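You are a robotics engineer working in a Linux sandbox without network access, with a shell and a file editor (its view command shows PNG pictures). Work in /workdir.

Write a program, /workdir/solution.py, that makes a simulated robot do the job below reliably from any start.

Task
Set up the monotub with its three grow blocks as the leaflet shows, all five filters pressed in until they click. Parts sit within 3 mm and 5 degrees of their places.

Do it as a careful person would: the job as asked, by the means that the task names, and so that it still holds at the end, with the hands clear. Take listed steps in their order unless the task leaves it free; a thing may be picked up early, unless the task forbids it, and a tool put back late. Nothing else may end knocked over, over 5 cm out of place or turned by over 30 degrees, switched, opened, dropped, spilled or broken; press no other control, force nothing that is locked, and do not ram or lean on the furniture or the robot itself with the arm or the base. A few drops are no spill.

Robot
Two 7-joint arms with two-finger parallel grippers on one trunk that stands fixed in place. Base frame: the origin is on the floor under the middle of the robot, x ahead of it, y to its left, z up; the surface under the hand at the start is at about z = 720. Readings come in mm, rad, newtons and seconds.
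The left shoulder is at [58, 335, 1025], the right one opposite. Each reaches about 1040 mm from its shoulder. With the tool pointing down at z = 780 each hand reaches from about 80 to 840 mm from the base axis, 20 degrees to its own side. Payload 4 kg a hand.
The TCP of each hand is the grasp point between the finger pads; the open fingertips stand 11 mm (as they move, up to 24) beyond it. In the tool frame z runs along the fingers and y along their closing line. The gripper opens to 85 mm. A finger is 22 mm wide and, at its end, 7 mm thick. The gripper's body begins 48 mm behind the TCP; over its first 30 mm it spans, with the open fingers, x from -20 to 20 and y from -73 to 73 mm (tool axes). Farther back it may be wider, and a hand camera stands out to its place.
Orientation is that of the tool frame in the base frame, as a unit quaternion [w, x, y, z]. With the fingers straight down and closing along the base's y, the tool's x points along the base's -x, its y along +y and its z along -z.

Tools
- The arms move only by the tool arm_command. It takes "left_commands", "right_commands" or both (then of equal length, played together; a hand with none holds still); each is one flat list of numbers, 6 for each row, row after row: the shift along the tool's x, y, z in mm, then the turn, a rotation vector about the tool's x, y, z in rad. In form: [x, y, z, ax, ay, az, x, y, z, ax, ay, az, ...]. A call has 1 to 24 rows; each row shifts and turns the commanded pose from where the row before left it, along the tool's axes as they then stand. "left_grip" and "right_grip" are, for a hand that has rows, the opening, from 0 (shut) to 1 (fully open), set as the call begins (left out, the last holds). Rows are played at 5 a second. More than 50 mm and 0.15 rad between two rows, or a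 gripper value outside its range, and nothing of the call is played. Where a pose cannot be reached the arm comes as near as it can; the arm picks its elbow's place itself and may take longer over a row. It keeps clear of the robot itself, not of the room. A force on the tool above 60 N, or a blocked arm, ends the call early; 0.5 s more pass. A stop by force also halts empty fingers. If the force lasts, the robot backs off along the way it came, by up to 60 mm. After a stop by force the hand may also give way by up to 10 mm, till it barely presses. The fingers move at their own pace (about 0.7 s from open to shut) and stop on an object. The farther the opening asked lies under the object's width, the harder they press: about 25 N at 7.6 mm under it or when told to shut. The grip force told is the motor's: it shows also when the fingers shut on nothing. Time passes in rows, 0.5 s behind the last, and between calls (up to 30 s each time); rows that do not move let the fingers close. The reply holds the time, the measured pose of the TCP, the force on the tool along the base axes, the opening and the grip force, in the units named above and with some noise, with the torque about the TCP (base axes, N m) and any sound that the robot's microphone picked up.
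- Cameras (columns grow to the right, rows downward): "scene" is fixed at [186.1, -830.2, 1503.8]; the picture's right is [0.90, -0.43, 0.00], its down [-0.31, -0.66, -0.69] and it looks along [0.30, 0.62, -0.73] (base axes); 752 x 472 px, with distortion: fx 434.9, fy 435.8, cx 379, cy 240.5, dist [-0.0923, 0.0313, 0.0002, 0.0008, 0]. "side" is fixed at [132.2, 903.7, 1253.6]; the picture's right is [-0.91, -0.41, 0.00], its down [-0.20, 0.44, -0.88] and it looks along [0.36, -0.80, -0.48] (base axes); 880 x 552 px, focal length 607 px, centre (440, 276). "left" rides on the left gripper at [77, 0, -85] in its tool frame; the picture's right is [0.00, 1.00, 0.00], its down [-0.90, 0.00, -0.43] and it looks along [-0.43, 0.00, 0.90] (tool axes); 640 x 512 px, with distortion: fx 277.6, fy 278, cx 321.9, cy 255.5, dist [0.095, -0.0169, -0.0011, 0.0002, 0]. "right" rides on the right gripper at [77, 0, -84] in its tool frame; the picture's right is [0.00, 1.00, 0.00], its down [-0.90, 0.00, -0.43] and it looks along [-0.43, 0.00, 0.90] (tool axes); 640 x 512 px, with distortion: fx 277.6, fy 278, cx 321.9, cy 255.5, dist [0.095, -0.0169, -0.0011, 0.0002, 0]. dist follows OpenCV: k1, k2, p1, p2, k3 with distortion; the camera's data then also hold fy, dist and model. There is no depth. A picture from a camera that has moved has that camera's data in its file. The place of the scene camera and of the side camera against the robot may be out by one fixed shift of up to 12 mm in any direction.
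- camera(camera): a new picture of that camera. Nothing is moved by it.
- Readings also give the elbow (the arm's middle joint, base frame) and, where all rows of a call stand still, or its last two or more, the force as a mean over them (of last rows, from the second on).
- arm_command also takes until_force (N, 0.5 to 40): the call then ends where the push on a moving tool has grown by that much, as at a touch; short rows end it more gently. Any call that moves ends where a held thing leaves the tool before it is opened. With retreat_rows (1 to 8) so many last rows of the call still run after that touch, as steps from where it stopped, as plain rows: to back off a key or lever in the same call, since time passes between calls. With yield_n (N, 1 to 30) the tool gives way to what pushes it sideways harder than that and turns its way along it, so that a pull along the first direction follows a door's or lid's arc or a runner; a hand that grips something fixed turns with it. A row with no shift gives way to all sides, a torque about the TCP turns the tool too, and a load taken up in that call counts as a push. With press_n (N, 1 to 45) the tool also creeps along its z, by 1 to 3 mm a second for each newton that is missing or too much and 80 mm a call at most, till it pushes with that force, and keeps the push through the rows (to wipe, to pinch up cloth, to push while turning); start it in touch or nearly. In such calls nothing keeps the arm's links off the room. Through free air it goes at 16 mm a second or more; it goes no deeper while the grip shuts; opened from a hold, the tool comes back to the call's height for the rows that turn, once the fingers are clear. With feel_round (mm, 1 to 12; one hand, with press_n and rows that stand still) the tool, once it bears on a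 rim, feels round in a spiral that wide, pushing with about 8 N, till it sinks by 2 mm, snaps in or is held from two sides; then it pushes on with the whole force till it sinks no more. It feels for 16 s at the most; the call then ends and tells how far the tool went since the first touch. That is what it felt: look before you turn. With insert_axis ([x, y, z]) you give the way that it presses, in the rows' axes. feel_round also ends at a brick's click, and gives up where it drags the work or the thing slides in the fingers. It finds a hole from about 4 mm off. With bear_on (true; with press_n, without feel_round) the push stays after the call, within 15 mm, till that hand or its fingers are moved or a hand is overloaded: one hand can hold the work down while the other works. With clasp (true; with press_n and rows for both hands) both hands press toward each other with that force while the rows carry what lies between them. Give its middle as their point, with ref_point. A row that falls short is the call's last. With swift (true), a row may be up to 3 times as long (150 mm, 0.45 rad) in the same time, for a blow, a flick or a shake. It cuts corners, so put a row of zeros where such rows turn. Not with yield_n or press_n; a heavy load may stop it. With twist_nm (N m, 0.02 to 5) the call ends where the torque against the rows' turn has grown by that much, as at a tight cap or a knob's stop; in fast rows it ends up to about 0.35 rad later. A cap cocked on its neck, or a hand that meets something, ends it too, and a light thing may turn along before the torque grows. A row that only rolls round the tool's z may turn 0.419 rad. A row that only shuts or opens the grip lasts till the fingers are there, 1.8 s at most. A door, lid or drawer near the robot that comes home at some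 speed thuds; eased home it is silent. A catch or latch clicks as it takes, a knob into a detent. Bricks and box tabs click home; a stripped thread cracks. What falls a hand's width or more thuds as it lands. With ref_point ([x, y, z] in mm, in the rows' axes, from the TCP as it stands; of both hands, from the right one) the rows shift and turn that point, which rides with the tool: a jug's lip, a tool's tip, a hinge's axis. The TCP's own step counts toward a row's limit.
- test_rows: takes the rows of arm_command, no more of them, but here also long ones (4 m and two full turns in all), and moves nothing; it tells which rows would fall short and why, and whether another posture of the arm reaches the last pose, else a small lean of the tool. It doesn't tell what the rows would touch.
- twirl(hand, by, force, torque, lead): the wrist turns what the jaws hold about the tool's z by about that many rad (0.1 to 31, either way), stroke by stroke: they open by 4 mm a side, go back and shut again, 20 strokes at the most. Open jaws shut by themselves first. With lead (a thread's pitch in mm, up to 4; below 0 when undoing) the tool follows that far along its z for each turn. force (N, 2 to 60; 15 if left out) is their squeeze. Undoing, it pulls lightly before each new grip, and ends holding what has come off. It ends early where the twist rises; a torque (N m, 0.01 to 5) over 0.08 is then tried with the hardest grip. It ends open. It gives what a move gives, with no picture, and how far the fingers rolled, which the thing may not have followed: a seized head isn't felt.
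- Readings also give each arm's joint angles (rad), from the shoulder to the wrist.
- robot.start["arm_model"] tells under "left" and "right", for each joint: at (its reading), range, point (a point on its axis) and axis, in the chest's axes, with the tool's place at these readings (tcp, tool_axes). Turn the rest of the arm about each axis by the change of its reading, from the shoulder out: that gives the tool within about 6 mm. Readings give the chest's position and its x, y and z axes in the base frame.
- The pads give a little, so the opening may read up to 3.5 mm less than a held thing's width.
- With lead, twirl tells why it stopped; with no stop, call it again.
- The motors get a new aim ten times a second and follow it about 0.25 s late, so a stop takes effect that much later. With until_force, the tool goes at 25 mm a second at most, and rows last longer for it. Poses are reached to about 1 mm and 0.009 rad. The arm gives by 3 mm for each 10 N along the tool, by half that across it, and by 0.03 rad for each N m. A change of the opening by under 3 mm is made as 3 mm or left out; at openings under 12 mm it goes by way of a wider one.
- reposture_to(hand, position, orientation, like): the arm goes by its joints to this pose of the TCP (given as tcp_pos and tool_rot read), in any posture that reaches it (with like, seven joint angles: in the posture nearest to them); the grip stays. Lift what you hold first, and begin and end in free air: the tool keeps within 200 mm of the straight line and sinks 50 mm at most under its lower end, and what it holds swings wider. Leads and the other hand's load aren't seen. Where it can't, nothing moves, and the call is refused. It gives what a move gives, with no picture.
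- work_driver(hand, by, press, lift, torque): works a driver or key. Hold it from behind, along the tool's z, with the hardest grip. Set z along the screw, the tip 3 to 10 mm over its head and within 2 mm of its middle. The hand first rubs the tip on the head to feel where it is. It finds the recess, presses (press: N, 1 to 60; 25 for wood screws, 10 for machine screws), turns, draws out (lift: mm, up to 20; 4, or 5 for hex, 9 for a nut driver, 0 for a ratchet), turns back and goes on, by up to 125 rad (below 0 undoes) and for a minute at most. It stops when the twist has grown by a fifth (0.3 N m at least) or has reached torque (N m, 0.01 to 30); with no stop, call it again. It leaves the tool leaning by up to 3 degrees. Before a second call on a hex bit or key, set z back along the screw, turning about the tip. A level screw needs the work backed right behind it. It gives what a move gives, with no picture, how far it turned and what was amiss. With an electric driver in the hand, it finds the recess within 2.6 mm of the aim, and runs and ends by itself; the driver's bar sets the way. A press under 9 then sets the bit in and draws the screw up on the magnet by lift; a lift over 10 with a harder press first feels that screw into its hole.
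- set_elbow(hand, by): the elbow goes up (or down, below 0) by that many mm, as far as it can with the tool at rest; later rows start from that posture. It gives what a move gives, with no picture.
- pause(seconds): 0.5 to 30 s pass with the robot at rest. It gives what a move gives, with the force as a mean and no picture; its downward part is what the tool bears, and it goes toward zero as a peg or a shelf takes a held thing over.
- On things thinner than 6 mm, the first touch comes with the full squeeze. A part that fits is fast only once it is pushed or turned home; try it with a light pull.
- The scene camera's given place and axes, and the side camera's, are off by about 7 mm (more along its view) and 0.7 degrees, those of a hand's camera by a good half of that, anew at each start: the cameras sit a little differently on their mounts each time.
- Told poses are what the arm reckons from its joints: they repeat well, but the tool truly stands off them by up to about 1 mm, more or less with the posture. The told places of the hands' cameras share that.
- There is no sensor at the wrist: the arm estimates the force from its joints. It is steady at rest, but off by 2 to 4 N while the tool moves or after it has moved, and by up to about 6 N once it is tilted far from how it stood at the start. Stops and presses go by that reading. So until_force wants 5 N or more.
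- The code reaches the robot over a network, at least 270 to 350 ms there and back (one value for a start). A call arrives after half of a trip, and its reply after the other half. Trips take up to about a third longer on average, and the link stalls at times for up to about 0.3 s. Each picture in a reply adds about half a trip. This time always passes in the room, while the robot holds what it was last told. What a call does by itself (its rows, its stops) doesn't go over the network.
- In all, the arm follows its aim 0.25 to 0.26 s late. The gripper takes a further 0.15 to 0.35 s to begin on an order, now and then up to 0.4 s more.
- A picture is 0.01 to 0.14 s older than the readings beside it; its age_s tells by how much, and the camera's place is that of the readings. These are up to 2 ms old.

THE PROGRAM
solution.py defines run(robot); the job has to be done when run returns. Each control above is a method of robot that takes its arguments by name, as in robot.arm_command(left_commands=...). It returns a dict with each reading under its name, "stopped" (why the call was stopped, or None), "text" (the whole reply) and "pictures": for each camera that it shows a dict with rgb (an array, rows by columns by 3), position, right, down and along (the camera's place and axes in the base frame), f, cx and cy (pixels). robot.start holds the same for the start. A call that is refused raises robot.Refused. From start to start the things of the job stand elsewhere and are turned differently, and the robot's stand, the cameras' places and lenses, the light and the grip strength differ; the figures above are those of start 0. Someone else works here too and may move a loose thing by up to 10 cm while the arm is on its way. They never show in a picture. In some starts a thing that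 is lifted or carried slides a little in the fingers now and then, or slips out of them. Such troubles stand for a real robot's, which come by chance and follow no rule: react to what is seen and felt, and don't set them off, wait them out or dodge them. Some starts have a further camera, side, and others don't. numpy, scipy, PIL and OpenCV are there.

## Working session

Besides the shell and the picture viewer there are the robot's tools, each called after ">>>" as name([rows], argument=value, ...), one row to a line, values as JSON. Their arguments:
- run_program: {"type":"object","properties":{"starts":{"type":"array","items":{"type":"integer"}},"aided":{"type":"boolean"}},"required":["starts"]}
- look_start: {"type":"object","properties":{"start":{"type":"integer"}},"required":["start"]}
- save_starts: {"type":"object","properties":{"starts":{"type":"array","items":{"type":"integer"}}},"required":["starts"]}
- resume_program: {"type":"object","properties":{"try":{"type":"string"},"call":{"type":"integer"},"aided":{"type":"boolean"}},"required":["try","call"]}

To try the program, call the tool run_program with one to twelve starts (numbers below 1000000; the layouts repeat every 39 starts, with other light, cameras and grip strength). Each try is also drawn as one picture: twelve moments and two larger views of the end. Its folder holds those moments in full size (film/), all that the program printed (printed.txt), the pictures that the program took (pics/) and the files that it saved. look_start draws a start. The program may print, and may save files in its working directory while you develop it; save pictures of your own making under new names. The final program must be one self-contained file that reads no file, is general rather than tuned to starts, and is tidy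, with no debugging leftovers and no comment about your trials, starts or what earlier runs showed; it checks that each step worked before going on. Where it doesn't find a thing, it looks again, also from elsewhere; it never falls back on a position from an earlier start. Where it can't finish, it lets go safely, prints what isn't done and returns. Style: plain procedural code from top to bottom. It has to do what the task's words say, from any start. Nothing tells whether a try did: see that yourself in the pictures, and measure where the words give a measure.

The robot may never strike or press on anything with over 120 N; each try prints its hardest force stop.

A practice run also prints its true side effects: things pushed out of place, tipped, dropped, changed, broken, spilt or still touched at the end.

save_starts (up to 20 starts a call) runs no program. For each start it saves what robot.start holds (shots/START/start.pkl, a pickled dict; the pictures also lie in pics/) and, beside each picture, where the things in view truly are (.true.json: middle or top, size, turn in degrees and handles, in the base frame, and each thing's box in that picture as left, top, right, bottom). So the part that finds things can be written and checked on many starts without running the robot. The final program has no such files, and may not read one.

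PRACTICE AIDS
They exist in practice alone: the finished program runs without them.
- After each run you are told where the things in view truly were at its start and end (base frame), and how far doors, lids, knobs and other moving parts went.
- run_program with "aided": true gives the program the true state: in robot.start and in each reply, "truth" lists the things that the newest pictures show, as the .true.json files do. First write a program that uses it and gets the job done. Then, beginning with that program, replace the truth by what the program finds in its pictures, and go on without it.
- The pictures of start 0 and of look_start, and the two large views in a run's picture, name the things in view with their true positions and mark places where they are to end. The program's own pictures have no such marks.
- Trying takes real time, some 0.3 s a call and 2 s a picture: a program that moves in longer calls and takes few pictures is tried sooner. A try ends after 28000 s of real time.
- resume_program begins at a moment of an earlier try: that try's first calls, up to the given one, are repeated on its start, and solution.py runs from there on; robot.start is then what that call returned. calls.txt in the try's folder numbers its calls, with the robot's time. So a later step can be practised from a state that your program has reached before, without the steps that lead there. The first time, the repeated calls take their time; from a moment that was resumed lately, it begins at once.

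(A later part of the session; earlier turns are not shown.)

>>> run_program(starts=[262,259,260,267,268,264], aided=true)

```text
start 262: the program ran to its end; ended at 264 s after 101 calls; force stops 0; side effects: none; picture: runs/044_start262/film.png
truly, at the start (base frame, mm): monotub middle [563.0, 6.0, 785.0], turned -118.0 degrees; drain grid middle [907.0, 263.0, 740.0], turned -15.0 degrees; grow block middle [504.0, 549.0, 750.0], turned -62.0 degrees; grow block middle [505.0, 406.0, 750.0], turned -90.0 degrees; grow block middle [495.0, 323.0, 750.0], turned 101.0 degrees; monotub lid middle [739.0, -346.0, 740.0], turned -90.0 degrees; humidity gauge middle [566.0, -346.0, 733.0], turned 51.0 degrees; mist nozzle middle [422.0, -289.0, 742.0], turned 53.0 degrees; air fan middle [582.0, -498.0, 732.0], turned -17.0 degrees; vent filter middle [507.0, 227.0, 738.0], turned -2.0 degrees; vent filter middle [577.0, 212.0, 738.0], turned -31.0 degrees; vent filter middle [500.0, -264.0, 738.0], turned -55.0 degrees; vent filter middle [577.0, -258.0, 738.0], turned -50.0 degrees; fan filter middle [472.0, -377.0, 729.0], turned -75.0 degrees
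truly, at the end (base frame, mm): monotub middle [565.0, 5.0, 785.0], turned -118.0 degrees; drain grid middle [566.0, 4.0, 744.0], turned 62.0 degrees; grow block middle [504.0, 549.0, 750.0], turned -62.0 degrees; grow block middle [505.0, 406.0, 750.0], turned -90.0 degrees; grow block middle [495.0, 323.0, 750.0], turned 101.0 degrees; monotub lid middle [739.0, -346.0, 740.0], turned -90.0 degrees; humidity gauge middle [566.0, -346.0, 733.0], turned 51.0 degrees; mist nozzle middle [422.0, -289.0, 742.0], turned 53.0 degrees; air fan middle [582.0, -498.0, 732.0], turned -17.0 degrees; vent filter middle [507.0, 227.0, 738.0], turned -2.0 degrees; vent filter middle [577.0, 212.0, 738.0], turned -31.0 degrees; vent filter middle [500.0, -264.0, 738.0], turned -55.0 degrees; vent filter middle [577.0, -258.0, 738.0], turned -50.0 degrees; fan filter middle [472.0, -377.0, 729.0], turned -75.0 degrees
Looking again, as the drain grid cannot be put in its place as it is held.
Not in place: lid, grow block, grow block, grow block, vent filter, vent filter, vent filter, vent filter, mist nozzle, humidity gauge, fan, fan filter.
cpu 79.8 calls 101

start 259: the program ran to its end; ended at 424 s after 162 calls; force stops 0; side effects: none; picture: runs/044_start259/film.png
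truly, at the start (base frame, mm): monotub middle [576.0, -146.0, 785.0], turned 172.0 degrees; drain grid middle [806.0, 169.0, 740.0], turned -11.0 degrees; grow block middle [509.0, 487.0, 750.0], turned -110.0 degrees; grow block middle [479.0, 356.0, 750.0], turned -81.0 degrees; grow block middle [503.0, 236.0, 750.0], turned 94.0 degrees; monotub lid middle [683.0, -450.0, 740.0], turned -90.0 degrees; humidity gauge middle [525.0, -494.0, 733.0], turned 139.0 degrees; mist nozzle middle [396.0, -462.0, 742.0], turned 14.0 degrees; air fan middle [500.0, -593.0, 732.0], turned 84.0 degrees; vent filter middle [428.0, 140.0, 738.0], turned -28.0 degrees; vent filter middle [555.0, 49.0, 738.0], turned 2.0 degrees; vent filter middle [458.0, -328.0, 738.0], turned -30.0 degrees; vent filter middle [531.0, -340.0, 738.0], turned -34.0 degrees; fan filter middle [413.0, -566.0, 729.0], turned 41.0 degrees
truly, at the end (base frame, mm): monotub middle [576.0, -146.0, 785.0], turned 172.0 degrees; drain grid middle [577.0, -146.0, 744.0], turned 172.0 degrees; grow block middle [509.0, 487.0, 750.0], turned -110.0 degrees; grow block middle [479.0, 356.0, 750.0], turned -81.0 degrees; grow block middle [503.0, 236.0, 750.0], turned 94.0 degrees; monotub lid middle [683.0, -450.0, 740.0], turned -90.0 degrees; humidity gauge middle [525.0, -494.0, 733.0], turned 139.0 degrees; mist nozzle middle [396.0, -462.0, 742.0], turned 14.0 degrees; air fan middle [500.0, -593.0, 732.0], turned 84.0 degrees; vent filter middle [428.0, 140.0, 738.0], turned -28.0 degrees; vent filter middle [555.0, 49.0, 738.0], turned 2.0 degrees; vent filter middle [458.0, -328.0, 738.0], turned -30.0 degrees; vent filter middle [531.0, -340.0, 738.0], turned -34.0 degrees; fan filter middle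 [413.0, -566.0, 729.0], turned 41.0 degrees
Looking again, as the drain grid slipped out of the fingers.
Looking again, as the drain grid slipped out of the fingers.
Looking again, as the drain grid cannot be put in its place as it is held.
Not in place: lid, grow block, grow block, grow block, vent filter, vent filter, vent filter, vent filter, mist nozzle, humidity gauge, fan, fan filter.
cpu 105.0 calls 162

start 260: the program ran to its end; ended at 250 s after 100 calls; force stops 0; side effects: none; picture: runs/044_start260/film.png
truly, at the start (base frame, mm): monotub middle [465.0, 35.0, 785.0], turned -96.0 degrees; drain grid middle [755.0, 260.0, 740.0], turned -11.0 degrees; grow block middle [525.0, 567.0, 750.0], turned 29.0 degrees; grow block middle [386.0, 447.0, 750.0], turned -98.0 degrees; grow block middle [410.0, 354.0, 750.0], turned -90.0 degrees; monotub lid middle [632.0, -361.0, 740.0], turned -91.0 degrees; humidity gauge middle [651.0, -27.0, 733.0], turned 11.0 degrees; mist nozzle middle [480.0, -474.0, 742.0], turned 162.0 degrees; air fan middle [362.0, -502.0, 732.0], turned -42.0 degrees; vent filter middle [376.0, 254.0, 738.0], turned -10.0 degrees; vent filter middle [478.0, 264.0, 738.0], turned -31.0 degrees; vent filter middle [362.0, -293.0, 738.0], turned -27.0 degrees; vent filter middle [437.0, -234.0, 738.0], turned -16.0 degrees; fan filter middle [538.0, -588.0, 729.0], turned 157.0 degrees
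truly, at the end (base frame, mm): monotub middle [465.0, 35.0, 785.0], turned -96.0 degrees; drain grid middle [465.0, 34.0, 744.0], turned -97.0 degrees; grow block middle [525.0, 567.0, 750.0], turned 29.0 degrees; grow block middle [386.0, 447.0, 750.0], turned -98.0 degrees; grow block middle [410.0, 354.0, 750.0], turned -90.0 degrees; monotub lid middle [632.0, -361.0, 740.0], turned -91.0 degrees; humidity gauge middle [651.0, -27.0, 733.0], turned 11.0 degrees; mist nozzle middle [480.0, -474.0, 742.0], turned 162.0 degrees; air fan middle [362.0, -502.0, 732.0], turned -42.0 degrees; vent filter middle [376.0, 254.0, 738.0], turned -10.0 degrees; vent filter middle [478.0, 264.0, 738.0], turned -31.0 degrees; vent filter middle [362.0, -293.0, 738.0], turned -27.0 degrees; vent filter middle [437.0, -234.0, 738.0], turned -16.0 degrees; fan filter middle [538.0, -588.0, 729.0], turned 157.0 degrees
Looking again, as the drain grid cannot be put in its place as it is held.
Not in place: lid, grow block, grow block, grow block, vent filter, vent filter, vent filter, vent filter, mist nozzle, humidity gauge, fan, fan filter.
cpu 77.0 calls 100

start 267: the program ran to its end; ended at 259 s after 103 calls; force stops 0; side effects: none; picture: runs/044_start267/film.png
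truly, at the start (base frame, mm): monotub middle [531.0, -81.0, 785.0], turned -62.0 degrees; drain grid middle [828.0, 247.0, 740.0], turned -83.0 degrees; grow block middle [491.0, 429.0, 750.0], turned 67.0 degrees; grow block middle [505.0, 311.0, 750.0], turned -91.0 degrees; grow block middle [509.0, 223.0, 750.0], turned -93.0 degrees; monotub lid middle [683.0, -450.0, 740.0], turned -90.0 degrees; humidity gauge middle [789.0, -152.0, 733.0], turned 174.0 degrees; mist nozzle middle [577.0, -653.0, 742.0], turned -146.0 degrees; air fan middle [427.0, -614.0, 732.0], turned -100.0 degrees; vent filter middle [392.0, 180.0, 738.0], turned -17.0 degrees; vent filter middle [632.0, 152.0, 738.0], turned -15.0 degrees; vent filter middle [396.0, -298.0, 738.0], turned -32.0 degrees; vent filter middle [513.0, -356.0, 738.0], turned -17.0 degrees; fan filter middle [465.0, -424.0, 729.0], turned -22.0 degrees
truly, at the end (base frame, mm): monotub middle [531.0, -81.0, 785.0], turned -62.0 degrees; drain grid middle [533.0, -80.0, 744.0], turned -62.0 degrees; grow block middle [491.0, 429.0, 750.0], turned 67.0 degrees; grow block middle [505.0, 311.0, 750.0], turned -91.0 degrees; grow block middle [509.0, 223.0, 750.0], turned -93.0 degrees; monotub lid middle [683.0, -450.0, 740.0], turned -90.0 degrees; humidity gauge middle [789.0, -152.0, 733.0], turned 174.0 degrees; mist nozzle middle [577.0, -653.0, 742.0], turned -146.0 degrees; air fan middle [427.0, -614.0, 732.0], turned -100.0 degrees; vent filter middle [392.0, 180.0, 738.0], turned -17.0 degrees; vent filter middle [632.0, 152.0, 738.0], turned -15.0 degrees; vent filter middle [396.0, -298.0, 738.0], turned -32.0 degrees; vent filter middle [513.0, -356.0, 738.0], turned -17.0 degrees; fan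 filter middle [465.0, -424.0, 729.0], turned -22.0 degrees
Looking again, as the drain grid cannot be made out in the fingers.
Not in place: lid, grow block, grow block, grow block, vent filter, vent filter, vent filter, vent filter, mist nozzle, humidity gauge, fan, fan filter.
cpu 81.0 calls 103

start 268: the program ran to its end; ended at 261 s after 105 calls; force stops 0; side effects: none; picture: runs/044_start268/film.png
truly, at the start (base frame, mm): monotub middle [500.0, 0.0, 785.0], turned -90.0 degrees; drain grid middle [828.0, 145.0, 740.0], turned -11.0 degrees; grow block middle [527.0, 568.0, 750.0], turned -70.0 degrees; grow block middle [462.0, 404.0, 750.0], turned 95.0 degrees; grow block middle [681.0, 430.0, 750.0], turned 125.0 degrees; monotub lid middle [676.0, -360.0, 740.0], turned -90.0 degrees; humidity gauge middle [678.0, -122.0, 733.0], turned -173.0 degrees; mist nozzle middle [482.0, -338.0, 742.0], turned -109.0 degrees; air fan middle [509.0, -600.0, 732.0], turned -128.0 degrees; vent filter middle [426.0, 244.0, 738.0], turned -18.0 degrees; vent filter middle [631.0, 250.0, 738.0], turned -32.0 degrees; vent filter middle [411.0, -226.0, 738.0], turned -41.0 degrees; vent filter middle [508.0, -271.0, 738.0], turned -39.0 degrees; fan filter middle [404.0, -344.0, 729.0], turned 135.0 degrees; leaflet middle [905.0, -285.0, 853.0], turned -91.0 degrees
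truly, at the end (base frame, mm): monotub middle [500.0, 0.0, 785.0], turned -90.0 degrees; drain grid middle [501.0, -1.0, 744.0], turned 90.0 degrees; grow block middle [527.0, 568.0, 750.0], turned -70.0 degrees; grow block middle [462.0, 404.0, 750.0], turned 95.0 degrees; grow block middle [681.0, 430.0, 750.0], turned 125.0 degrees; monotub lid middle [676.0, -360.0, 740.0], turned -90.0 degrees; humidity gauge middle [678.0, -122.0, 733.0], turned -173.0 degrees; mist nozzle middle [482.0, -338.0, 742.0], turned -109.0 degrees; air fan middle [509.0, -600.0, 732.0], turned -128.0 degrees; vent filter middle [426.0, 244.0, 738.0], turned -18.0 degrees; vent filter middle [631.0, 250.0, 738.0], turned -32.0 degrees; vent filter middle [411.0, -226.0, 738.0], turned -41.0 degrees; vent filter middle [508.0, -271.0, 738.0], turned -39.0 degrees; fan filter middle [404.0, -344.0, 729.0], turned 135.0 degrees
Looking again, as the drain grid cannot be put in its place as it is held.
Not in place: lid, grow block, grow block, grow block, vent filter, vent filter, vent filter, vent filter, mist nozzle, humidity gauge, fan, fan filter.
cpu 75.1 calls 105

start 264: the program ran to its end; ended at 203 s after 87 calls; force stops 0; side effects: none; picture: runs/044_start264/film.png
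truly, at the start (base frame, mm): monotub middle [638.0, -36.0, 785.0], turned -93.0 degrees; drain grid middle [786.0, 296.0, 740.0], turned -87.0 degrees; grow block middle [548.0, 556.0, 750.0], turned 34.0 degrees; grow block middle [527.0, 426.0, 750.0], turned -99.0 degrees; grow block middle [489.0, 320.0, 750.0], turned -82.0 degrees; monotub lid middle [733.0, -364.0, 740.0], turned -89.0 degrees; humidity gauge middle [604.0, -586.0, 733.0], turned 124.0 degrees; mist nozzle middle [566.0, -432.0, 742.0], turned 53.0 degrees; air fan middle [492.0, -489.0, 732.0], turned -53.0 degrees; vent filter middle [445.0, 240.0, 738.0], turned -64.0 degrees; vent filter middle [614.0, 227.0, 738.0], turned -2.0 degrees; vent filter middle [503.0, -224.0, 738.0], turned -39.0 degrees; vent filter middle [485.0, -165.0, 738.0], turned -43.0 degrees; fan filter middle [501.0, -337.0, 729.0], turned -84.0 degrees
truly, at the end (base frame, mm): monotub middle [638.0, -36.0, 785.0], turned -93.0 degrees; drain grid middle [639.0, -35.0, 744.0], turned -94.0 degrees; grow block middle [548.0, 556.0, 750.0], turned 34.0 degrees; grow block middle [527.0, 426.0, 750.0], turned -99.0 degrees; grow block middle [489.0, 320.0, 750.0], turned -82.0 degrees; monotub lid middle [733.0, -364.0, 740.0], turned -89.0 degrees; humidity gauge middle [604.0, -586.0, 733.0], turned 124.0 degrees; mist nozzle middle [566.0, -432.0, 742.0], turned 53.0 degrees; air fan middle [492.0, -489.0, 732.0], turned -53.0 degrees; vent filter middle [445.0, 240.0, 738.0], turned -64.0 degrees; vent filter middle [614.0, 227.0, 738.0], turned -2.0 degrees; vent filter middle [503.0, -224.0, 738.0], turned -39.0 degrees; vent filter middle [485.0, -165.0, 738.0], turned -43.0 degrees; fan filter middle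 [501.0, -337.0, 729.0], turned -84.0 degrees
Not in place: lid, grow block, grow block, grow block, vent filter, vent filter, vent filter, vent filter, mist nozzle, humidity gauge, fan, fan filter.
cpu 65.7 calls 87
```

```bash
cd /workdir && for s in 262 259 260 267 268 264; do echo $s; sed -n '/OFFSET/,$p' runs/044_start$s/log.txt | grep "in hand\|SETBACK\|stopped\|EXAM\|LEVEL\|aside\| put " | cut -c1-100 | sed 's/drain grid//; s/stopped stopped in.*the force/STOP/' | cut -d' ' -f3- | tr '\n' ';' ; echo; done
```

```text
262
STOP on the tool changed by as much as was asked;;in hand  (-13.2 -0.3 2.9 | -0.4 39.0 0.5) 0.64 193;SETBACK the  cannot be put in its place as it is held;aside (780.0 240.0 718.9 | 0.0 0.0 180.0) [270. -29.   1.] 18.5;in hand  (0.1 -0.1 -0.1 | -0.4 0.0 -0.1) 0.63 191;EXAMINED  (781.3 240.5 720.0 | 0.0 0.0 -0.1) 0.74;in hand  (-0.6 -0.1 0.3 | -0.1 -0.1 0.1) 0.72 187;in hand  (0.1 0.2 -0.1 | -0.0 -0.1 0.0) 0.78 186;put  [152.   9.  -0.] 0.3;in hand  (-0.1 -0.1 -0.0 | -0.2 0.1 -0.0) 0.77 187;LEVEL  (-0.1 -1.5 -0.0 | -0.0 0.0 0.0) 0.88 331;
259
STOP on the tool changed by as much as was asked;in hand  (7.6 0.4 1.8 | 0.6 -19.8 0.2) 0.83 180;SETBACK the  cannot be put in its place as it is held;aside (700.0 120.0 718.9 | 0.0 0.0 -90.0) [180.  29.  -0.] 15.7;in hand  (-0.3 0.1 0.0 | 0.1 0.2 -0.0) 0.84 179;EXAMINED  (699.5 119.1 720.0 | 0.0 0.0 90.0) 0.74;in hand  (-0.2 0.1 -0.2 | -0.2 -0.2 -0.0) 0.83 173;in hand  (-0.1 -0.3 0.1 | -0.4 0.1 -0.0) 0.8 175;put  [-98.  18.  -1.] 0.0;in hand  (0.1 -0.0 -0.1 | -0.1 -0.0 -0.0) 0.81 175;LEVEL  (1.4 -0.5 -0.0 | 0.0 -0.0 -0.1) 0.83 317;
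260
STOP on the tool changed by as much as was asked; ;in hand  (4.4 -0.1 0.6 | -0.0 -10.2 -0.1) 0.88 180;SETBACK the  cannot be put in its place as it is held;aside (700.0 160.0 718.9 | 0.0 0.0 90.0) [180.  20.   0.] 16.2;in hand  (-0.3 0.2 0.2 | 0.1 0.3 0.1) 0.81 180;EXAMINED  (700.5 167.1 720.0 | 0.0 0.0 90.0) 0.83;in hand  (-0.4 -0.2 1.0 | -1.2 -0.6 -0.1) 0.73 171;in hand  (-0.4 0.2 0.1 | 0.2 0.3 0.0) 0.86 171;put  [-186.   21.   -1.] 0.0;in hand  (-0.0 -0.1 0.0 | 0.0 0.1 0.0) 0.84 172;in hand  (-0.0 0.0 -0.1 | 0.1 -0.0 0.0) 0.83 171;LEVEL  (-0.4 0.2 -0.0 | -0.0 0.0 -0.2) 0.85 313;
267
STOP on the tool changed by as much as was asked; ;in hand  (-1.8 -0.2 -0.3 | -0.2 1.7 -0.2) 0.34 178;in hand  (-1.5 -0.2 -0.2 | -0.1 1.3 -0.1) 0.37 178;SETBACK the  cannot be made out in the fingers;aside (780.0 40.0 718.9 | 0.0 0.0 90.0) [180.  15.   0.] 16.4;in hand  (-1.6 -0.5 -0.4 | -0.5 1.3 -0.1) 0.35 178;EXAMINED  (782.8 40.1 720.0 | 0.0 0.0 -89.7) 0.81;in hand  (-2.4 -0.2 -0.3 | -0.3 -0.2 0.1) 0.79 168;in hand  (0.1 0.5 -0.1 | 0.3 -0.1 0.1) 0.85 168;put  [-152.   21.    0.] 0.0;in hand  (0.1 -0.1 -0.1 | -0.2 -0.0 -0.1) 0.87 168;in hand  (0.1 -0.0 -0.0 | -0.1 -0.1 -0.0) 0.84 168;LEVEL  (-0.3 1.7 -0.0 | 0.0 -0.0 0.1) 0.9 314;
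268
in hand  (-3.9 0.0 0.1 | -0.1 9.5 -0.1) 0.82 206;SETBACK the  cannot be put in its place as it is held;aside (780.0 120.0 718.9 | 0.0 0.0 180.0) [90. -0. -1.] 18.7;in hand  (-0.2 0.0 0.1 | 0.2 0.2 -0.1) 0.79 206;EXAMINED  (780.9 118.7 720.0 | 0.0 0.0 0.1) 0.81;in hand  (-0.5 -0.6 0.5 | -0.8 -0.7 0.1) 0.58 179;in hand  (-0.4 0.2 1.8 | -0.2 0.3 -0.1) 0.89 187;put  [180.  15.  -1.] 0.4;in hand  (-0.0 0.1 -0.1 | 0.1 0.1 -0.0) 0.9 187;in hand  (0.0 0.0 -0.0 | 0.0 -0.0 0.0) 0.88 187;LEVEL  (0.6 1.0 -0.0 | 0.0 -0.0 -0.2) 0.91 309;
264
STOP on the tool changed by as much as was asked; ;in hand  (-0.7 -0.2 -0.1 | -0.1 1.6 -0.0) 0.79 196;put  [177.   8.   0.] 0.0;in hand  (0.2 0.3 -0.1 | 0.2 -0.1 -0.0) 0.77 196;LEVEL  (0.3 -2.0 -0.0 | -0.0 -0.0 0.2) 0.88 331;in hand  (0.4 -0.0 -0.6 | 0.2 -0.3 -0.2) 0.76 192;in hand  (-0.0 0.0 0.1 | 0.0 0.0 0.0) 0.79 192;put  [177.   9.   0.] 0.0;in hand  (0.1 0.1 -0.1 | 0.2 -0.1 0.0) 0.76 192;LEVEL  (0.5 -1.0 -0.0 | -0.0 -0.0 -0.4) 0.87 331;
```

```bash
cd /workdir && ./build.sh && wc -l solution.py && cat build.sh && ls runs | tail -15
```

```text
2115 solution.py
2115 solution.py
#!/bin/bash
cd /workdir
if [ "$1" = final ]; then cat src/*.py | grep -v '#D$' > solution.py; else cat src/*.py $1 devlog.py > solution.py; fi
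python3 -m py_compile solution.py && wc -l solution.py
042_start259
042_start260
042_start262
042_start267
042_start268
043_start259
043_start260
043_start262
043_start267
044_start259
044_start260
044_start262
044_start264
044_start267
044_start268
```

>>> run_program(starts=[269,270,271,272,273,274,275,276,277,278], aided=true)

```text
start 269: the program ran to its end; ended at 962 s after 446 calls; force stops 0; side effects: none; picture: runs/045_start269/film.png
truly, at the start (base frame, mm): monotub middle [520.0, 27.0, 785.0], turned -4.0 degrees; drain grid middle [815.0, 316.0, 740.0], turned 92.0 degrees; grow block middle [428.0, 524.0, 750.0], turned 84.0 degrees; grow block middle [484.0, 422.0, 750.0], turned -91.0 degrees; grow block middle [485.0, 336.0, 750.0], turned -99.0 degrees; monotub lid middle [657.0, -416.0, 740.0], turned -179.0 degrees; humidity gauge middle [433.0, -402.0, 733.0], turned 100.0 degrees; mist nozzle middle [533.0, -611.0, 742.0], turned 125.0 degrees; air fan middle [413.0, -321.0, 732.0], turned -23.0 degrees; vent filter middle [447.0, 198.0, 738.0], turned -11.0 degrees; vent filter middle [551.0, 201.0, 738.0], turned -46.0 degrees; vent filter middle [542.0, -175.0, 738.0], turned -26.0 degrees; vent filter middle [481.0, -215.0, 738.0], turned -41.0 degrees; fan filter middle [412.0, -182.0, 729.0], turned -171.0 degrees
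truly, at the end (base frame, mm): monotub middle [519.0, 27.0, 785.0], turned -3.0 degrees; drain grid middle [519.0, 27.0, 744.0], turned -3.0 degrees; grow block middle [437.0, 31.0, 762.0], turned -3.0 degrees; grow block middle [602.0, 22.0, 762.0], turned 177.0 degrees; grow block middle [519.0, 26.0, 762.0], turned 177.0 degrees; monotub lid middle [518.0, 26.0, 860.0], turned -3.0 degrees; humidity gauge middle [433.0, 72.0, 859.0], turned 7.0 degrees; mist nozzle middle [428.0, -20.0, 867.0], turned 149.0 degrees; air fan middle [603.0, 21.0, 866.0], turned -3.0 degrees; vent filter middle [364.0, 81.0, 812.0], turned -98.0 degrees; vent filter middle [679.0, 62.0, 812.0], turned -93.0 degrees; vent filter middle [674.0, -28.0, 812.0], turned 132.0 degrees; vent filter middle [359.0, -9.0, 812.0], turned 84.0 degrees; fan filter middle [603.0, 21.0, 881.0], turned 94.0 degrees
The monotub is set up.
cpu 130.6 calls 446

start 270: the program ran to its end; ended at 891 s after 446 calls; force stops 0; side effects: none; picture: runs/045_start270/film.png
truly, at the start (base frame, mm): monotub middle [589.0, -111.0, 785.0], turned 163.0 degrees; drain grid middle [888.0, 154.0, 740.0], turned -2.0 degrees; grow block middle [492.0, 462.0, 750.0], turned 25.0 degrees; grow block middle [489.0, 303.0, 750.0], turned -108.0 degrees; grow block middle [666.0, 428.0, 750.0], turned -87.0 degrees; monotub lid middle [756.0, -450.0, 740.0], turned -98.0 degrees; humidity gauge middle [534.0, -429.0, 733.0], turned -175.0 degrees; mist nozzle middle [502.0, -525.0, 742.0], turned -23.0 degrees; air fan middle [585.0, -661.0, 732.0], turned -99.0 degrees; vent filter middle [642.0, 148.0, 738.0], turned -34.0 degrees; vent filter middle [506.0, 169.0, 738.0],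 turned 3.0 degrees; vent filter middle [443.0, -374.0, 738.0], turned -44.0 degrees; vent filter middle [536.0, -356.0, 738.0], turned -43.0 degrees; fan filter middle [520.0, -289.0, 729.0], turned -176.0 degrees
truly, at the end (base frame, mm): monotub middle [589.0, -115.0, 785.0], turned 162.0 degrees; drain grid middle [589.0, -117.0, 744.0], turned -18.0 degrees; grow block middle [510.0, -91.0, 762.0], turned -17.0 degrees; grow block middle [590.0, -116.0, 762.0], turned 162.0 degrees; grow block middle [668.0, -141.0, 762.0], turned 161.0 degrees; monotub lid middle [588.0, -115.0, 860.0], turned -18.0 degrees; humidity gauge middle [517.0, -48.0, 859.0], turned 66.0 degrees; mist nozzle middle [489.0, -135.0, 867.0], turned 4.0 degrees; air fan middle [669.0, -141.0, 866.0], turned -18.0 degrees; vent filter middle [424.0, -111.0, 812.0], turned 77.0 degrees; vent filter middle [452.0, -25.0, 812.0], turned 73.0 degrees; vent filter middle [726.0, -206.0, 812.0], turned 74.0 degrees; vent filter middle [753.0, -120.0, 812.0], turned 72.0 degrees; fan filter middle [669.0, -141.0, 881.0], turned -120.0 degrees
The monotub is set up.
cpu 111.6 calls 446

start 271: the program ran to its end; ended at 910 s after 429 calls; force stops 0; side effects: none; picture: runs/045_start271/film.png
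truly, at the start (base frame, mm): monotub middle [488.0, -192.0, 785.0], turned -17.0 degrees; drain grid middle [709.0, 169.0, 740.0], turned -71.0 degrees; grow block middle [405.0, 433.0, 750.0], turned 13.0 degrees; grow block middle [425.0, 296.0, 750.0], turned -111.0 degrees; grow block middle [414.0, 181.0, 750.0], turned -86.0 degrees; monotub lid middle [628.0, -528.0, 740.0], turned -88.0 degrees; humidity gauge middle [445.0, -487.0, 733.0], turned -89.0 degrees; mist nozzle middle [443.0, -690.0, 742.0], turned 77.0 degrees; air fan middle [365.0, -671.0, 732.0], turned -133.0 degrees; vent filter middle [503.0, 51.0, 738.0], turned -55.0 degrees; vent filter middle [408.0, 24.0, 738.0], turned -14.0 degrees; vent filter middle [405.0, -400.0, 738.0], turned 8.0 degrees; vent filter middle [479.0, -401.0, 738.0], turned -43.0 degrees; fan filter middle [424.0, -586.0, 729.0], turned 178.0 degrees
truly, at the end (base frame, mm): monotub middle [486.0, -195.0, 785.0], turned -17.0 degrees; drain grid middle [486.0, -196.0, 744.0], turned 163.0 degrees; grow block middle [408.0, -171.0, 762.0], turned 163.0 degrees; grow block middle [565.0, -220.0, 762.0], turned 162.0 degrees; grow block middle [487.0, -195.0, 762.0], turned -17.0 degrees; monotub lid middle [487.0, -194.0, 860.0], turned -17.0 degrees; humidity gauge middle [415.0, -128.0, 859.0], turned -59.0 degrees; mist nozzle middle [388.0, -216.0, 867.0], turned 107.0 degrees; air fan middle [569.0, -219.0, 866.0], turned -107.0 degrees; vent filter middle [322.0, -192.0, 812.0], turned 76.0 degrees; vent filter middle [348.0, -106.0, 812.0], turned -108.0 degrees; vent filter middle [624.0, -284.0, 812.0], turned -107.0 degrees; vent filter middle [650.0, -198.0, 812.0], turned -107.0 degrees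; fan filter middle [569.0, -219.0, 881.0], turned 177.0 degrees
The monotub is set up.
cpu 122.7 calls 429

start 272: the program ran to its end; ended at 999 s after 495 calls; force stops 0; side effects: none; picture: runs/045_start272/film.png
truly, at the start (base frame, mm): monotub middle [550.0, -100.0, 785.0], turned -90.0 degrees; drain grid middle [894.0, 76.0, 740.0], turned -122.0 degrees; grow block middle [627.0, 454.0, 750.0], turned -113.0 degrees; grow block middle [572.0, 333.0, 750.0], turned -82.0 degrees; grow block middle [514.0, 225.0, 750.0], turned -84.0 degrees; monotub lid middle [744.0, -435.0, 740.0], turned -91.0 degrees; humidity gauge middle [594.0, -444.0, 733.0], turned 1.0 degrees; mist nozzle middle [457.0, -458.0, 742.0], turned 88.0 degrees; air fan middle [462.0, -549.0, 732.0], turned 135.0 degrees; vent filter middle [476.0, 123.0, 738.0], turned -56.0 degrees; vent filter middle [565.0, 111.0, 738.0], turned -25.0 degrees; vent filter middle [494.0, -311.0, 738.0], turned -4.0 degrees; vent filter middle [484.0, -380.0, 738.0], turned -45.0 degrees; fan filter middle [632.0, -662.0, 729.0], turned 130.0 degrees
truly, at the end (base frame, mm): monotub middle [552.0, -98.0, 785.0], turned -91.0 degrees; drain grid middle [551.0, -100.0, 744.0], turned -90.0 degrees; grow block middle [551.0, -181.0, 762.0], turned -90.0 degrees; grow block middle [552.0, -17.0, 762.0], turned -90.0 degrees; grow block middle [552.0, -99.0, 762.0], turned -91.0 degrees; monotub lid middle [554.0, -98.0, 860.0], turned -91.0 degrees; humidity gauge middle [597.0, -11.0, 859.0], turned 129.0 degrees; mist nozzle middle [504.0, -9.0, 867.0], turned -95.0 degrees; air fan middle [553.0, -183.0, 866.0], turned 179.0 degrees; vent filter middle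 [509.0, 60.0, 812.0], turned 177.0 degrees; vent filter middle [599.0, 59.0, 812.0], turned 0.0 degrees; vent filter middle [595.0, -257.0, 812.0], turned 0.0 degrees; vent filter middle [506.0, -256.0, 812.0], turned 178.0 degrees; fan filter middle [553.0, -183.0, 881.0], turned -66.0 degrees
Looking again, as the grow block slipped out of the fingers.
The monotub is set up.
cpu 142.7 calls 495

start 273: the program ran to its end; ended at 1129 s after 541 calls; force stops 0; side effects: none; picture: runs/045_start273/film.png
truly, at the start (base frame, mm): monotub middle [450.0, 0.0, 785.0], turned -90.0 degrees; drain grid middle [756.0, 162.0, 740.0], turned 58.0 degrees; grow block middle [411.0, 497.0, 750.0], turned 166.0 degrees; grow block middle [573.0, 477.0, 750.0], turned -55.0 degrees; grow block middle [448.0, 364.0, 750.0], turned -91.0 degrees; monotub lid middle [629.0, -335.0, 740.0], turned -94.0 degrees; humidity gauge middle [316.0, -377.0, 733.0], turned -142.0 degrees; mist nozzle middle [386.0, -586.0, 742.0], turned -163.0 degrees; air fan middle [421.0, -381.0, 732.0], turned 77.0 degrees; vent filter middle [410.0, 236.0, 738.0], turned -24.0 degrees; vent filter middle [398.0, 183.0, 738.0], turned -22.0 degrees; vent filter middle [408.0, -293.0, 738.0], turned -58.0 degrees; vent filter middle [425.0, -234.0, 738.0], turned -60.0 degrees; fan filter middle [405.0, -495.0, 729.0], turned 117.0 degrees; leaflet middle [888.0, -300.0, 853.0], turned -86.0 degrees
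truly, at the end (base frame, mm): monotub middle [451.0, -1.0, 785.0], turned -90.0 degrees; drain grid middle [452.0, -1.0, 744.0], turned 90.0 degrees; grow block middle [451.0, 81.0, 762.0], turned 91.0 degrees; grow block middle [452.0, -83.0, 762.0], turned -90.0 degrees; grow block middle [452.0, -1.0, 762.0], turned -89.0 degrees; monotub lid middle [450.0, 0.0, 860.0], turned -90.0 degrees; humidity gauge middle [492.0, 88.0, 859.0], turned 162.0 degrees; mist nozzle middle [401.0, 87.0, 867.0], turned -88.0 degrees; air fan middle [451.0, -85.0, 866.0], turned -90.0 degrees; vent filter middle [495.0, 157.0, 812.0], turned 177.0 degrees; vent filter middle [405.0, 156.0, 812.0], turned 15.0 degrees; vent filter middle [407.0, -159.0, 812.0], turned 0.0 degrees; vent filter middle [497.0, -159.0, 812.0], turned 1.0 degrees; fan filter middle [451.0, -85.0, 881.0], turned -50.0 degrees
Looking again, as the drain grid slipped out of the fingers.
Looking again, as the humidity gauge slipped out of the fingers.
Looking again, as the fan slipped out of the fingers.
The monotub is set up.
cpu 186.5 calls 541

start 274: the program ran to its end; ended at 1249 s after 576 calls; force stops 0; side effects: none; picture: runs/045_start274/film.png
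truly, at the start (base frame, mm): monotub middle [450.0, -100.0, 785.0], turned -90.0 degrees; drain grid middle [779.0, 31.0, 740.0], turned -84.0 degrees; grow block middle [401.0, 495.0, 750.0], turned -104.0 degrees; grow block middle [673.0, 344.0, 750.0], turned -93.0 degrees; grow block middle [651.0, 470.0, 750.0], turned -119.0 degrees; monotub lid middle [626.0, -465.0, 740.0], turned -88.0 degrees; humidity gauge middle [661.0, -181.0, 733.0], turned 91.0 degrees; mist nozzle middle [374.0, -613.0, 742.0], turned -33.0 degrees; air fan middle [447.0, -712.0, 732.0], turned -120.0 degrees; vent filter middle [402.0, 123.0, 738.0], turned -42.0 degrees; vent filter middle [521.0, 90.0, 738.0], turned -12.0 degrees; vent filter middle [368.0, -366.0, 738.0], turned -20.0 degrees; vent filter middle [480.0, -326.0, 738.0], turned -37.0 degrees; fan filter middle [437.0, -481.0, 729.0], turned -168.0 degrees
truly, at the end (base frame, mm): monotub middle [449.0, -120.0, 785.0], turned -87.0 degrees; drain grid middle [450.0, -119.0, 744.0], turned -87.0 degrees; grow block middle [445.0, -37.0, 762.0], turned -87.0 degrees; grow block middle [449.0, -118.0, 762.0], turned -87.0 degrees; grow block middle [455.0, -202.0, 762.0], turned -87.0 degrees; monotub lid middle [451.0, -121.0, 860.0], turned -87.0 degrees; humidity gauge middle [487.0, -30.0, 859.0], turned 170.0 degrees; mist nozzle middle [396.0, -35.0, 867.0], turned 165.0 degrees; air fan middle [456.0, -206.0, 866.0], turned 93.0 degrees; vent filter middle [485.0, 40.0, 812.0], turned -177.0 degrees; vent filter middle [395.0, 35.0, 812.0], turned 4.0 degrees; vent filter middle [413.0, -281.0, 812.0], turned -177.0 degrees; vent filter middle [503.0, -275.0, 812.0], turned -180.0 degrees; fan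 filter middle [456.0, -206.0, 881.0], turned 30.0 degrees
Looking again, as the grow block slipped out of the fingers.
Looking again, as the fan slipped out of the fingers.
The monotub is set up.
cpu 218.7 calls 576

start 275: the program ran to its end; ended at 936 s after 437 calls; force stops 0; side effects: none; picture: runs/045_start275/film.png
truly, at the start (base frame, mm): monotub middle [592.0, 101.0, 785.0], turned 3.0 degrees; drain grid middle [905.0, 401.0, 740.0], turned -107.0 degrees; grow block middle [532.0, 549.0, 750.0], turned -93.0 degrees; grow block middle [514.0, 689.0, 750.0], turned 86.0 degrees; grow block middle [545.0, 457.0, 750.0], turned 89.0 degrees; monotub lid middle [730.0, -213.0, 740.0], turned 95.0 degrees; humidity gauge middle [462.0, -334.0, 733.0], turned -179.0 degrees; mist nozzle middle [577.0, -484.0, 742.0], turned -159.0 degrees; air fan middle [646.0, -520.0, 732.0], turned -13.0 degrees; vent filter middle [518.0, 344.0, 738.0], turned -34.0 degrees; vent filter middle [609.0, 308.0, 738.0], turned -1.0 degrees; vent filter middle [495.0, -106.0, 738.0], turned -60.0 degrees; vent filter middle [558.0, -177.0, 738.0], turned -54.0 degrees; fan filter middle [536.0, -290.0, 729.0], turned 80.0 degrees
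truly, at the end (base frame, mm): monotub middle [564.0, 104.0, 785.0], turned 4.0 degrees; drain grid middle [564.0, 106.0, 744.0], turned -177.0 degrees; grow block middle [646.0, 110.0, 762.0], turned -177.0 degrees; grow block middle [481.0, 101.0, 762.0], turned 4.0 degrees; grow block middle [564.0, 105.0, 762.0], turned 4.0 degrees; monotub lid middle [564.0, 105.0, 860.0], turned -177.0 degrees; humidity gauge middle [654.0, 69.0, 859.0], turned -85.0 degrees; mist nozzle middle [649.0, 160.0, 867.0], turned -109.0 degrees; air fan middle [480.0, 100.0, 866.0], turned 94.0 degrees; vent filter middle [718.0, 159.0, 812.0], turned -86.0 degrees; vent filter middle [724.0, 69.0, 812.0], turned 94.0 degrees; vent filter middle [409.0, 50.0, 812.0], turned -86.0 degrees; vent filter middle [403.0, 139.0, 812.0], turned 93.0 degrees; fan filter middle [480.0, 100.0, 881.0], turned 10.0 degrees
The monotub is set up.
cpu 129.7 calls 437

start 276: the program ran to its end; ended at 991 s after 487 calls; force stops 0; side effects: none; picture: runs/045_start276/film.png
truly, at the start (base frame, mm): monotub middle [602.0, -98.0, 785.0], turned -161.0 degrees; drain grid middle [765.0, 297.0, 740.0], turned 107.0 degrees; grow block middle [525.0, 556.0, 750.0], turned -17.0 degrees; grow block middle [521.0, 356.0, 750.0], turned -1.0 degrees; grow block middle [390.0, 348.0, 750.0], turned 2.0 degrees; monotub lid middle [674.0, -428.0, 740.0], turned -93.0 degrees; humidity gauge middle [484.0, -408.0, 733.0], turned 69.0 degrees; mist nozzle middle [488.0, -610.0, 742.0], turned -167.0 degrees; air fan middle [436.0, -513.0, 732.0], turned -96.0 degrees; vent filter middle [573.0, 130.0, 738.0], turned -29.0 degrees; vent filter middle [412.0, 109.0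, 738.0], turned -41.0 degrees; vent filter middle [473.0, -335.0, 738.0], turned -36.0 degrees; vent filter middle [518.0, -287.0, 738.0], turned -33.0 degrees; fan filter middle [381.0, -346.0, 729.0], turned 78.0 degrees
truly, at the end (base frame, mm): monotub middle [609.0, -90.0, 785.0], turned -159.0 degrees; drain grid middle [609.0, -92.0, 744.0], turned 20.0 degrees; grow block middle [531.0, -120.0, 762.0], turned -159.0 degrees; grow block middle [608.0, -91.0, 762.0], turned -160.0 degrees; grow block middle [685.0, -63.0, 762.0], turned 20.0 degrees; monotub lid middle [609.0, -90.0, 860.0], turned 21.0 degrees; humidity gauge middle [511.0, -82.0, 859.0], turned 103.0 degrees; mist nozzle middle [544.0, -168.0, 867.0], turned -161.0 degrees; air fan middle [688.0, -60.0, 866.0], turned 21.0 degrees; vent filter middle [773.0, -76.0, 812.0], turned 111.0 degrees; vent filter middle [741.0, 8.0, 812.0], turned 111.0 degrees; vent filter middle [478.0, -189.0, 812.0], turned -69.0 degrees; vent filter middle [445.0, -104.0, 812.0], turned -69.0 degrees; fan filter middle [688.0, -60.0, 881.0], turned 105.0 degrees
Looking again, as the fan filter slipped out of the fingers.
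The monotub is set up.
cpu 137.3 calls 487

start 277: the program ran to its end; ended at 888 s after 429 calls; force stops 0; side effects: none; picture: runs/045_start277/film.png
truly, at the start (base frame, mm): monotub middle [459.0, -216.0, 785.0], turned 82.0 degrees; drain grid middle [687.0, 139.0, 740.0], turned 120.0 degrees; grow block middle [446.0, 306.0, 750.0], turned -97.0 degrees; grow block middle [505.0, 413.0, 750.0], turned 79.0 degrees; grow block middle [414.0, 185.0, 750.0], turned 143.0 degrees; monotub lid middle [634.0, -566.0, 740.0], turned -88.0 degrees; humidity gauge middle [706.0, -299.0, 733.0], turned 160.0 degrees; mist nozzle middle [459.0, -505.0, 742.0], turned -110.0 degrees; air fan middle [471.0, -766.0, 732.0], turned -166.0 degrees; vent filter middle [389.0, 58.0, 738.0], turned -42.0 degrees; vent filter middle [393.0, -11.0, 738.0], turned -39.0 degrees; vent filter middle [422.0, -410.0, 738.0], turned -23.0 degrees; vent filter middle [486.0, -442.0, 738.0], turned -19.0 degrees; fan filter middle [328.0, -429.0, 729.0], turned -7.0 degrees
truly, at the end (base frame, mm): monotub middle [461.0, -214.0, 785.0], turned 83.0 degrees; drain grid middle [462.0, -215.0, 744.0], turned 83.0 degrees; grow block middle [473.0, -132.0, 762.0], turned -98.0 degrees; grow block middle [452.0, -296.0, 762.0], turned 83.0 degrees; grow block middle [462.0, -214.0, 762.0], turned 82.0 degrees; monotub lid middle [462.0, -214.0, 860.0], turned -97.0 degrees; humidity gauge middle [514.0, -132.0, 859.0], turned -119.0 degrees; mist nozzle middle [423.0, -120.0, 867.0], turned 32.0 degrees; air fan middle [452.0, -298.0, 866.0], turned -97.0 degrees; vent filter middle [526.0, -64.0, 812.0], turned -1.0 degrees; vent filter middle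 [437.0, -52.0, 812.0], turned -4.0 degrees; vent filter middle [486.0, -377.0, 812.0], turned 170.0 degrees; vent filter middle [397.0, -365.0, 812.0], turned 172.0 degrees; fan filter middle [452.0, -298.0, 881.0], turned 139.0 degrees
The monotub is set up.
cpu 104.6 calls 429

start 278: the program ran to its end; ended at 925 s after 452 calls; force stops 0; side effects: none; picture: runs/045_start278/film.png
truly, at the start (base frame, mm): monotub middle [546.0, -52.0, 785.0], turned 163.0 degrees; drain grid middle [614.0, 277.0, 740.0], turned -11.0 degrees; grow block middle [433.0, 553.0, 750.0], turned -91.0 degrees; grow block middle [343.0, 400.0, 750.0], turned -167.0 degrees; grow block middle [355.0, 250.0, 750.0], turned -65.0 degrees; monotub lid middle [583.0, -450.0, 740.0], turned -90.0 degrees; humidity gauge middle [442.0, -662.0, 733.0], turned -155.0 degrees; mist nozzle middle [310.0, -544.0, 742.0], turned -63.0 degrees; air fan middle [384.0, -556.0, 732.0], turned -70.0 degrees; vent filter middle [294.0, 137.0, 738.0], turned -21.0 degrees; vent filter middle [328.0, 24.0, 738.0], turned -13.0 degrees; vent filter middle [346.0, -387.0, 738.0], turned -34.0 degrees; vent filter middle [474.0, -261.0, 738.0], turned -45.0 degrees; fan filter middle [312.0, -465.0, 729.0], turned -6.0 degrees
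truly, at the end (base frame, mm): monotub middle [542.0, -52.0, 785.0], turned 165.0 degrees; drain grid middle [542.0, -52.0, 744.0], turned 165.0 degrees; grow block middle [463.0, -30.0, 762.0], turned 164.0 degrees; grow block middle [622.0, -74.0, 762.0], turned -15.0 degrees; grow block middle [543.0, -53.0, 762.0], turned 165.0 degrees; monotub lid middle [543.0, -51.0, 860.0], turned -15.0 degrees; humidity gauge middle [468.0, 12.0, 859.0], turned -109.0 degrees; mist nozzle middle [445.0, -78.0, 867.0], turned -152.0 degrees; air fan middle [625.0, -73.0, 866.0], turned -15.0 degrees; vent filter middle [402.0, 33.0, 812.0], turned 76.0 degrees; vent filter middle [706.0, -50.0, 812.0], turned -105.0 degrees; vent filter middle [378.0, -54.0, 812.0], turned -103.0 degrees; vent filter middle [683.0, -137.0, 812.0], turned 75.0 degrees; fan filter middle [625.0, -73.0, 881.0], turned 18.0 degrees
The monotub is set up.
cpu 126.8 calls 452
```

```bash
cd /workdir && export OPENBLAS_NUM_THREADS=1 && python3 tmp/judge.py 'runs/045*'; grep -h -E 'SORTED|SHOVED|SETBACK' runs/045*/log.txt | head -60
```

```text
045_start269 takes 14 rises 4 stops 1 | G0.0 B0.5 B0.9 B1.0 V0.9 V1.7 V1.8 V0.7 L1.4 N0.8 H0.9 F0.6 C0.6
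045_start270 takes 13 rises 0 stops 0 | G2.0 B1.6 B1.4 B0.7 V2.2 V1.7 V0.9 V1.0 L1.0 N0.4 H0.3 F0.3 C0.3
045_start271 takes 13 rises 16 stops 0 | G1.0 B0.9 B0.9 B1.0 V0.3 V0.2 V0.2 V0.3 L1.4 N0.2 H0.2 F0.7 C0.7
      ['0:UNFLIP right [ 2. -0.66 1.31 1.64 0.63 1.67 2.46]']
045_start272 takes 15 rises 2 stops 0 | G2.2 B0.7 B2.1 B1.0 V1.1 V0.8 V0.8 V1.9 L2.0 N1.5 H0.6 F0.5 C0.5
      ['115:SETBACK the grow block slipped out of the fingers']
045_start273 takes 16 rises 9 stops 2 | G1.0 B0.5 B1.1 B1.0 V1.0 V1.4 V1.0 V1.0 L1.4 N1.4 H0.0 F1.0 C1.0
      ['25:SETBACK the drain grid slipped out of the fingers', '393:SETBACK the humidity gauge slipped out of the fing', '451:SETBACK the fan slipped out of the fingers']
045_start274 takes 18 rises 5 stops 1 | G1.4 B0.7 B2.0 B1.7 V0.7 V0.9 V1.1 V0.9 L2.2 N0.9 H1.6 F0.6 C0.6
      ['102:SETBACK the grow block slipped out of the fingers', '484:SETBACK the fan slipped out of the fingers']
045_start275 takes 13 rises 1 stops 0 | G2.0 B0.4 B2.8 B1.0 V1.0 V1.4 V2.0 V1.2 L1.0 N0.5 H1.3 F1.0 C1.0
      ['119:PULL left [-30. -2. 0.]']
045_start276 takes 14 rises 1 stops 2 | G2.0 B1.1 B1.4 B2.8 V0.7 V0.9 V0.5 V0.7 L0.0 N0.8 H0.9 F0.6 C0.6
      ['412:SETBACK the fan filter slipped out of the fingers']
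045_start277 takes 13 rises 14 stops 0 | G1.4 B1.9 B1.1 B1.0 V1.7 V1.4 V0.8 V0.3 L1.0 N0.6 H0.5 F0.5 C0.5
      ['0:UNFLIP right [ 2.1 -0.71 1.34 1.67 0.69 1.64 2.37]']
045_start278 takes 13 rises 16 stops 2 | G0.0 B0.9 B0.7 B1.4 V1.2 V0.6 V0.6 V0.6 L1.4 N1.5 H0.9 F0.1 C0.1
      ['0:UNFLIP right [ 2.07 -0.68 1.36 1.69 0.67 1.61 2.41']
190 t436 SORTED (0.1 2.3 -0.0 | -0.0 0.0 0.1) 0.71 0.61
75 t186 SORTED (3.0 0.0 -0.0 | -0.0 -0.0 0.0) 0.81 0.77
176 t373 SORTED (-0.2 0.6 0.0 | 0.0 -0.0 -0.3) 0.8 0.69
260 t550 SORTED (0.0 2.1 -0.0 | -0.0 -0.0 0.1) 0.64 0.69
115 t250 SETBACK the grow block slipped out of the fingers
187 t416 SORTED (-0.1 -2.5 0.0 | 0.0 0.0 -0.3) 0.67 0.65
25 t78 SETBACK the drain grid slipped out of the fingers
393 t831 SETBACK the humidity gauge slipped out of the fingers
451 t956 SETBACK the fan slipped out of the fingers
102 t236 SETBACK the grow block slipped out of the fingers
484 t1070 SETBACK the fan slipped out of the fingers
125 t292 SORTED (2.9 -2.4 0.0 | -0.0 -0.0 0.1) 0.59 0.51
76 t185 SORTED (-2.7 -0.0 -0.0 | 0.0 -0.0 -0.0) 0.87 0.79
236 t495 SORTED (0.1 2.5 -0.0 | -0.0 -0.0 0.0) 0.59 0.57
412 t848 SETBACK the fan filter slipped out of the fingers
173 t378 SORTED (0.1 2.8 0.0 | 0.0 0.0 -0.0) 0.63 0.8
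306 t660 SORTED (0.2 -4.6 0.0 | 0.0 0.0 0.2) 0.76 0.82
```

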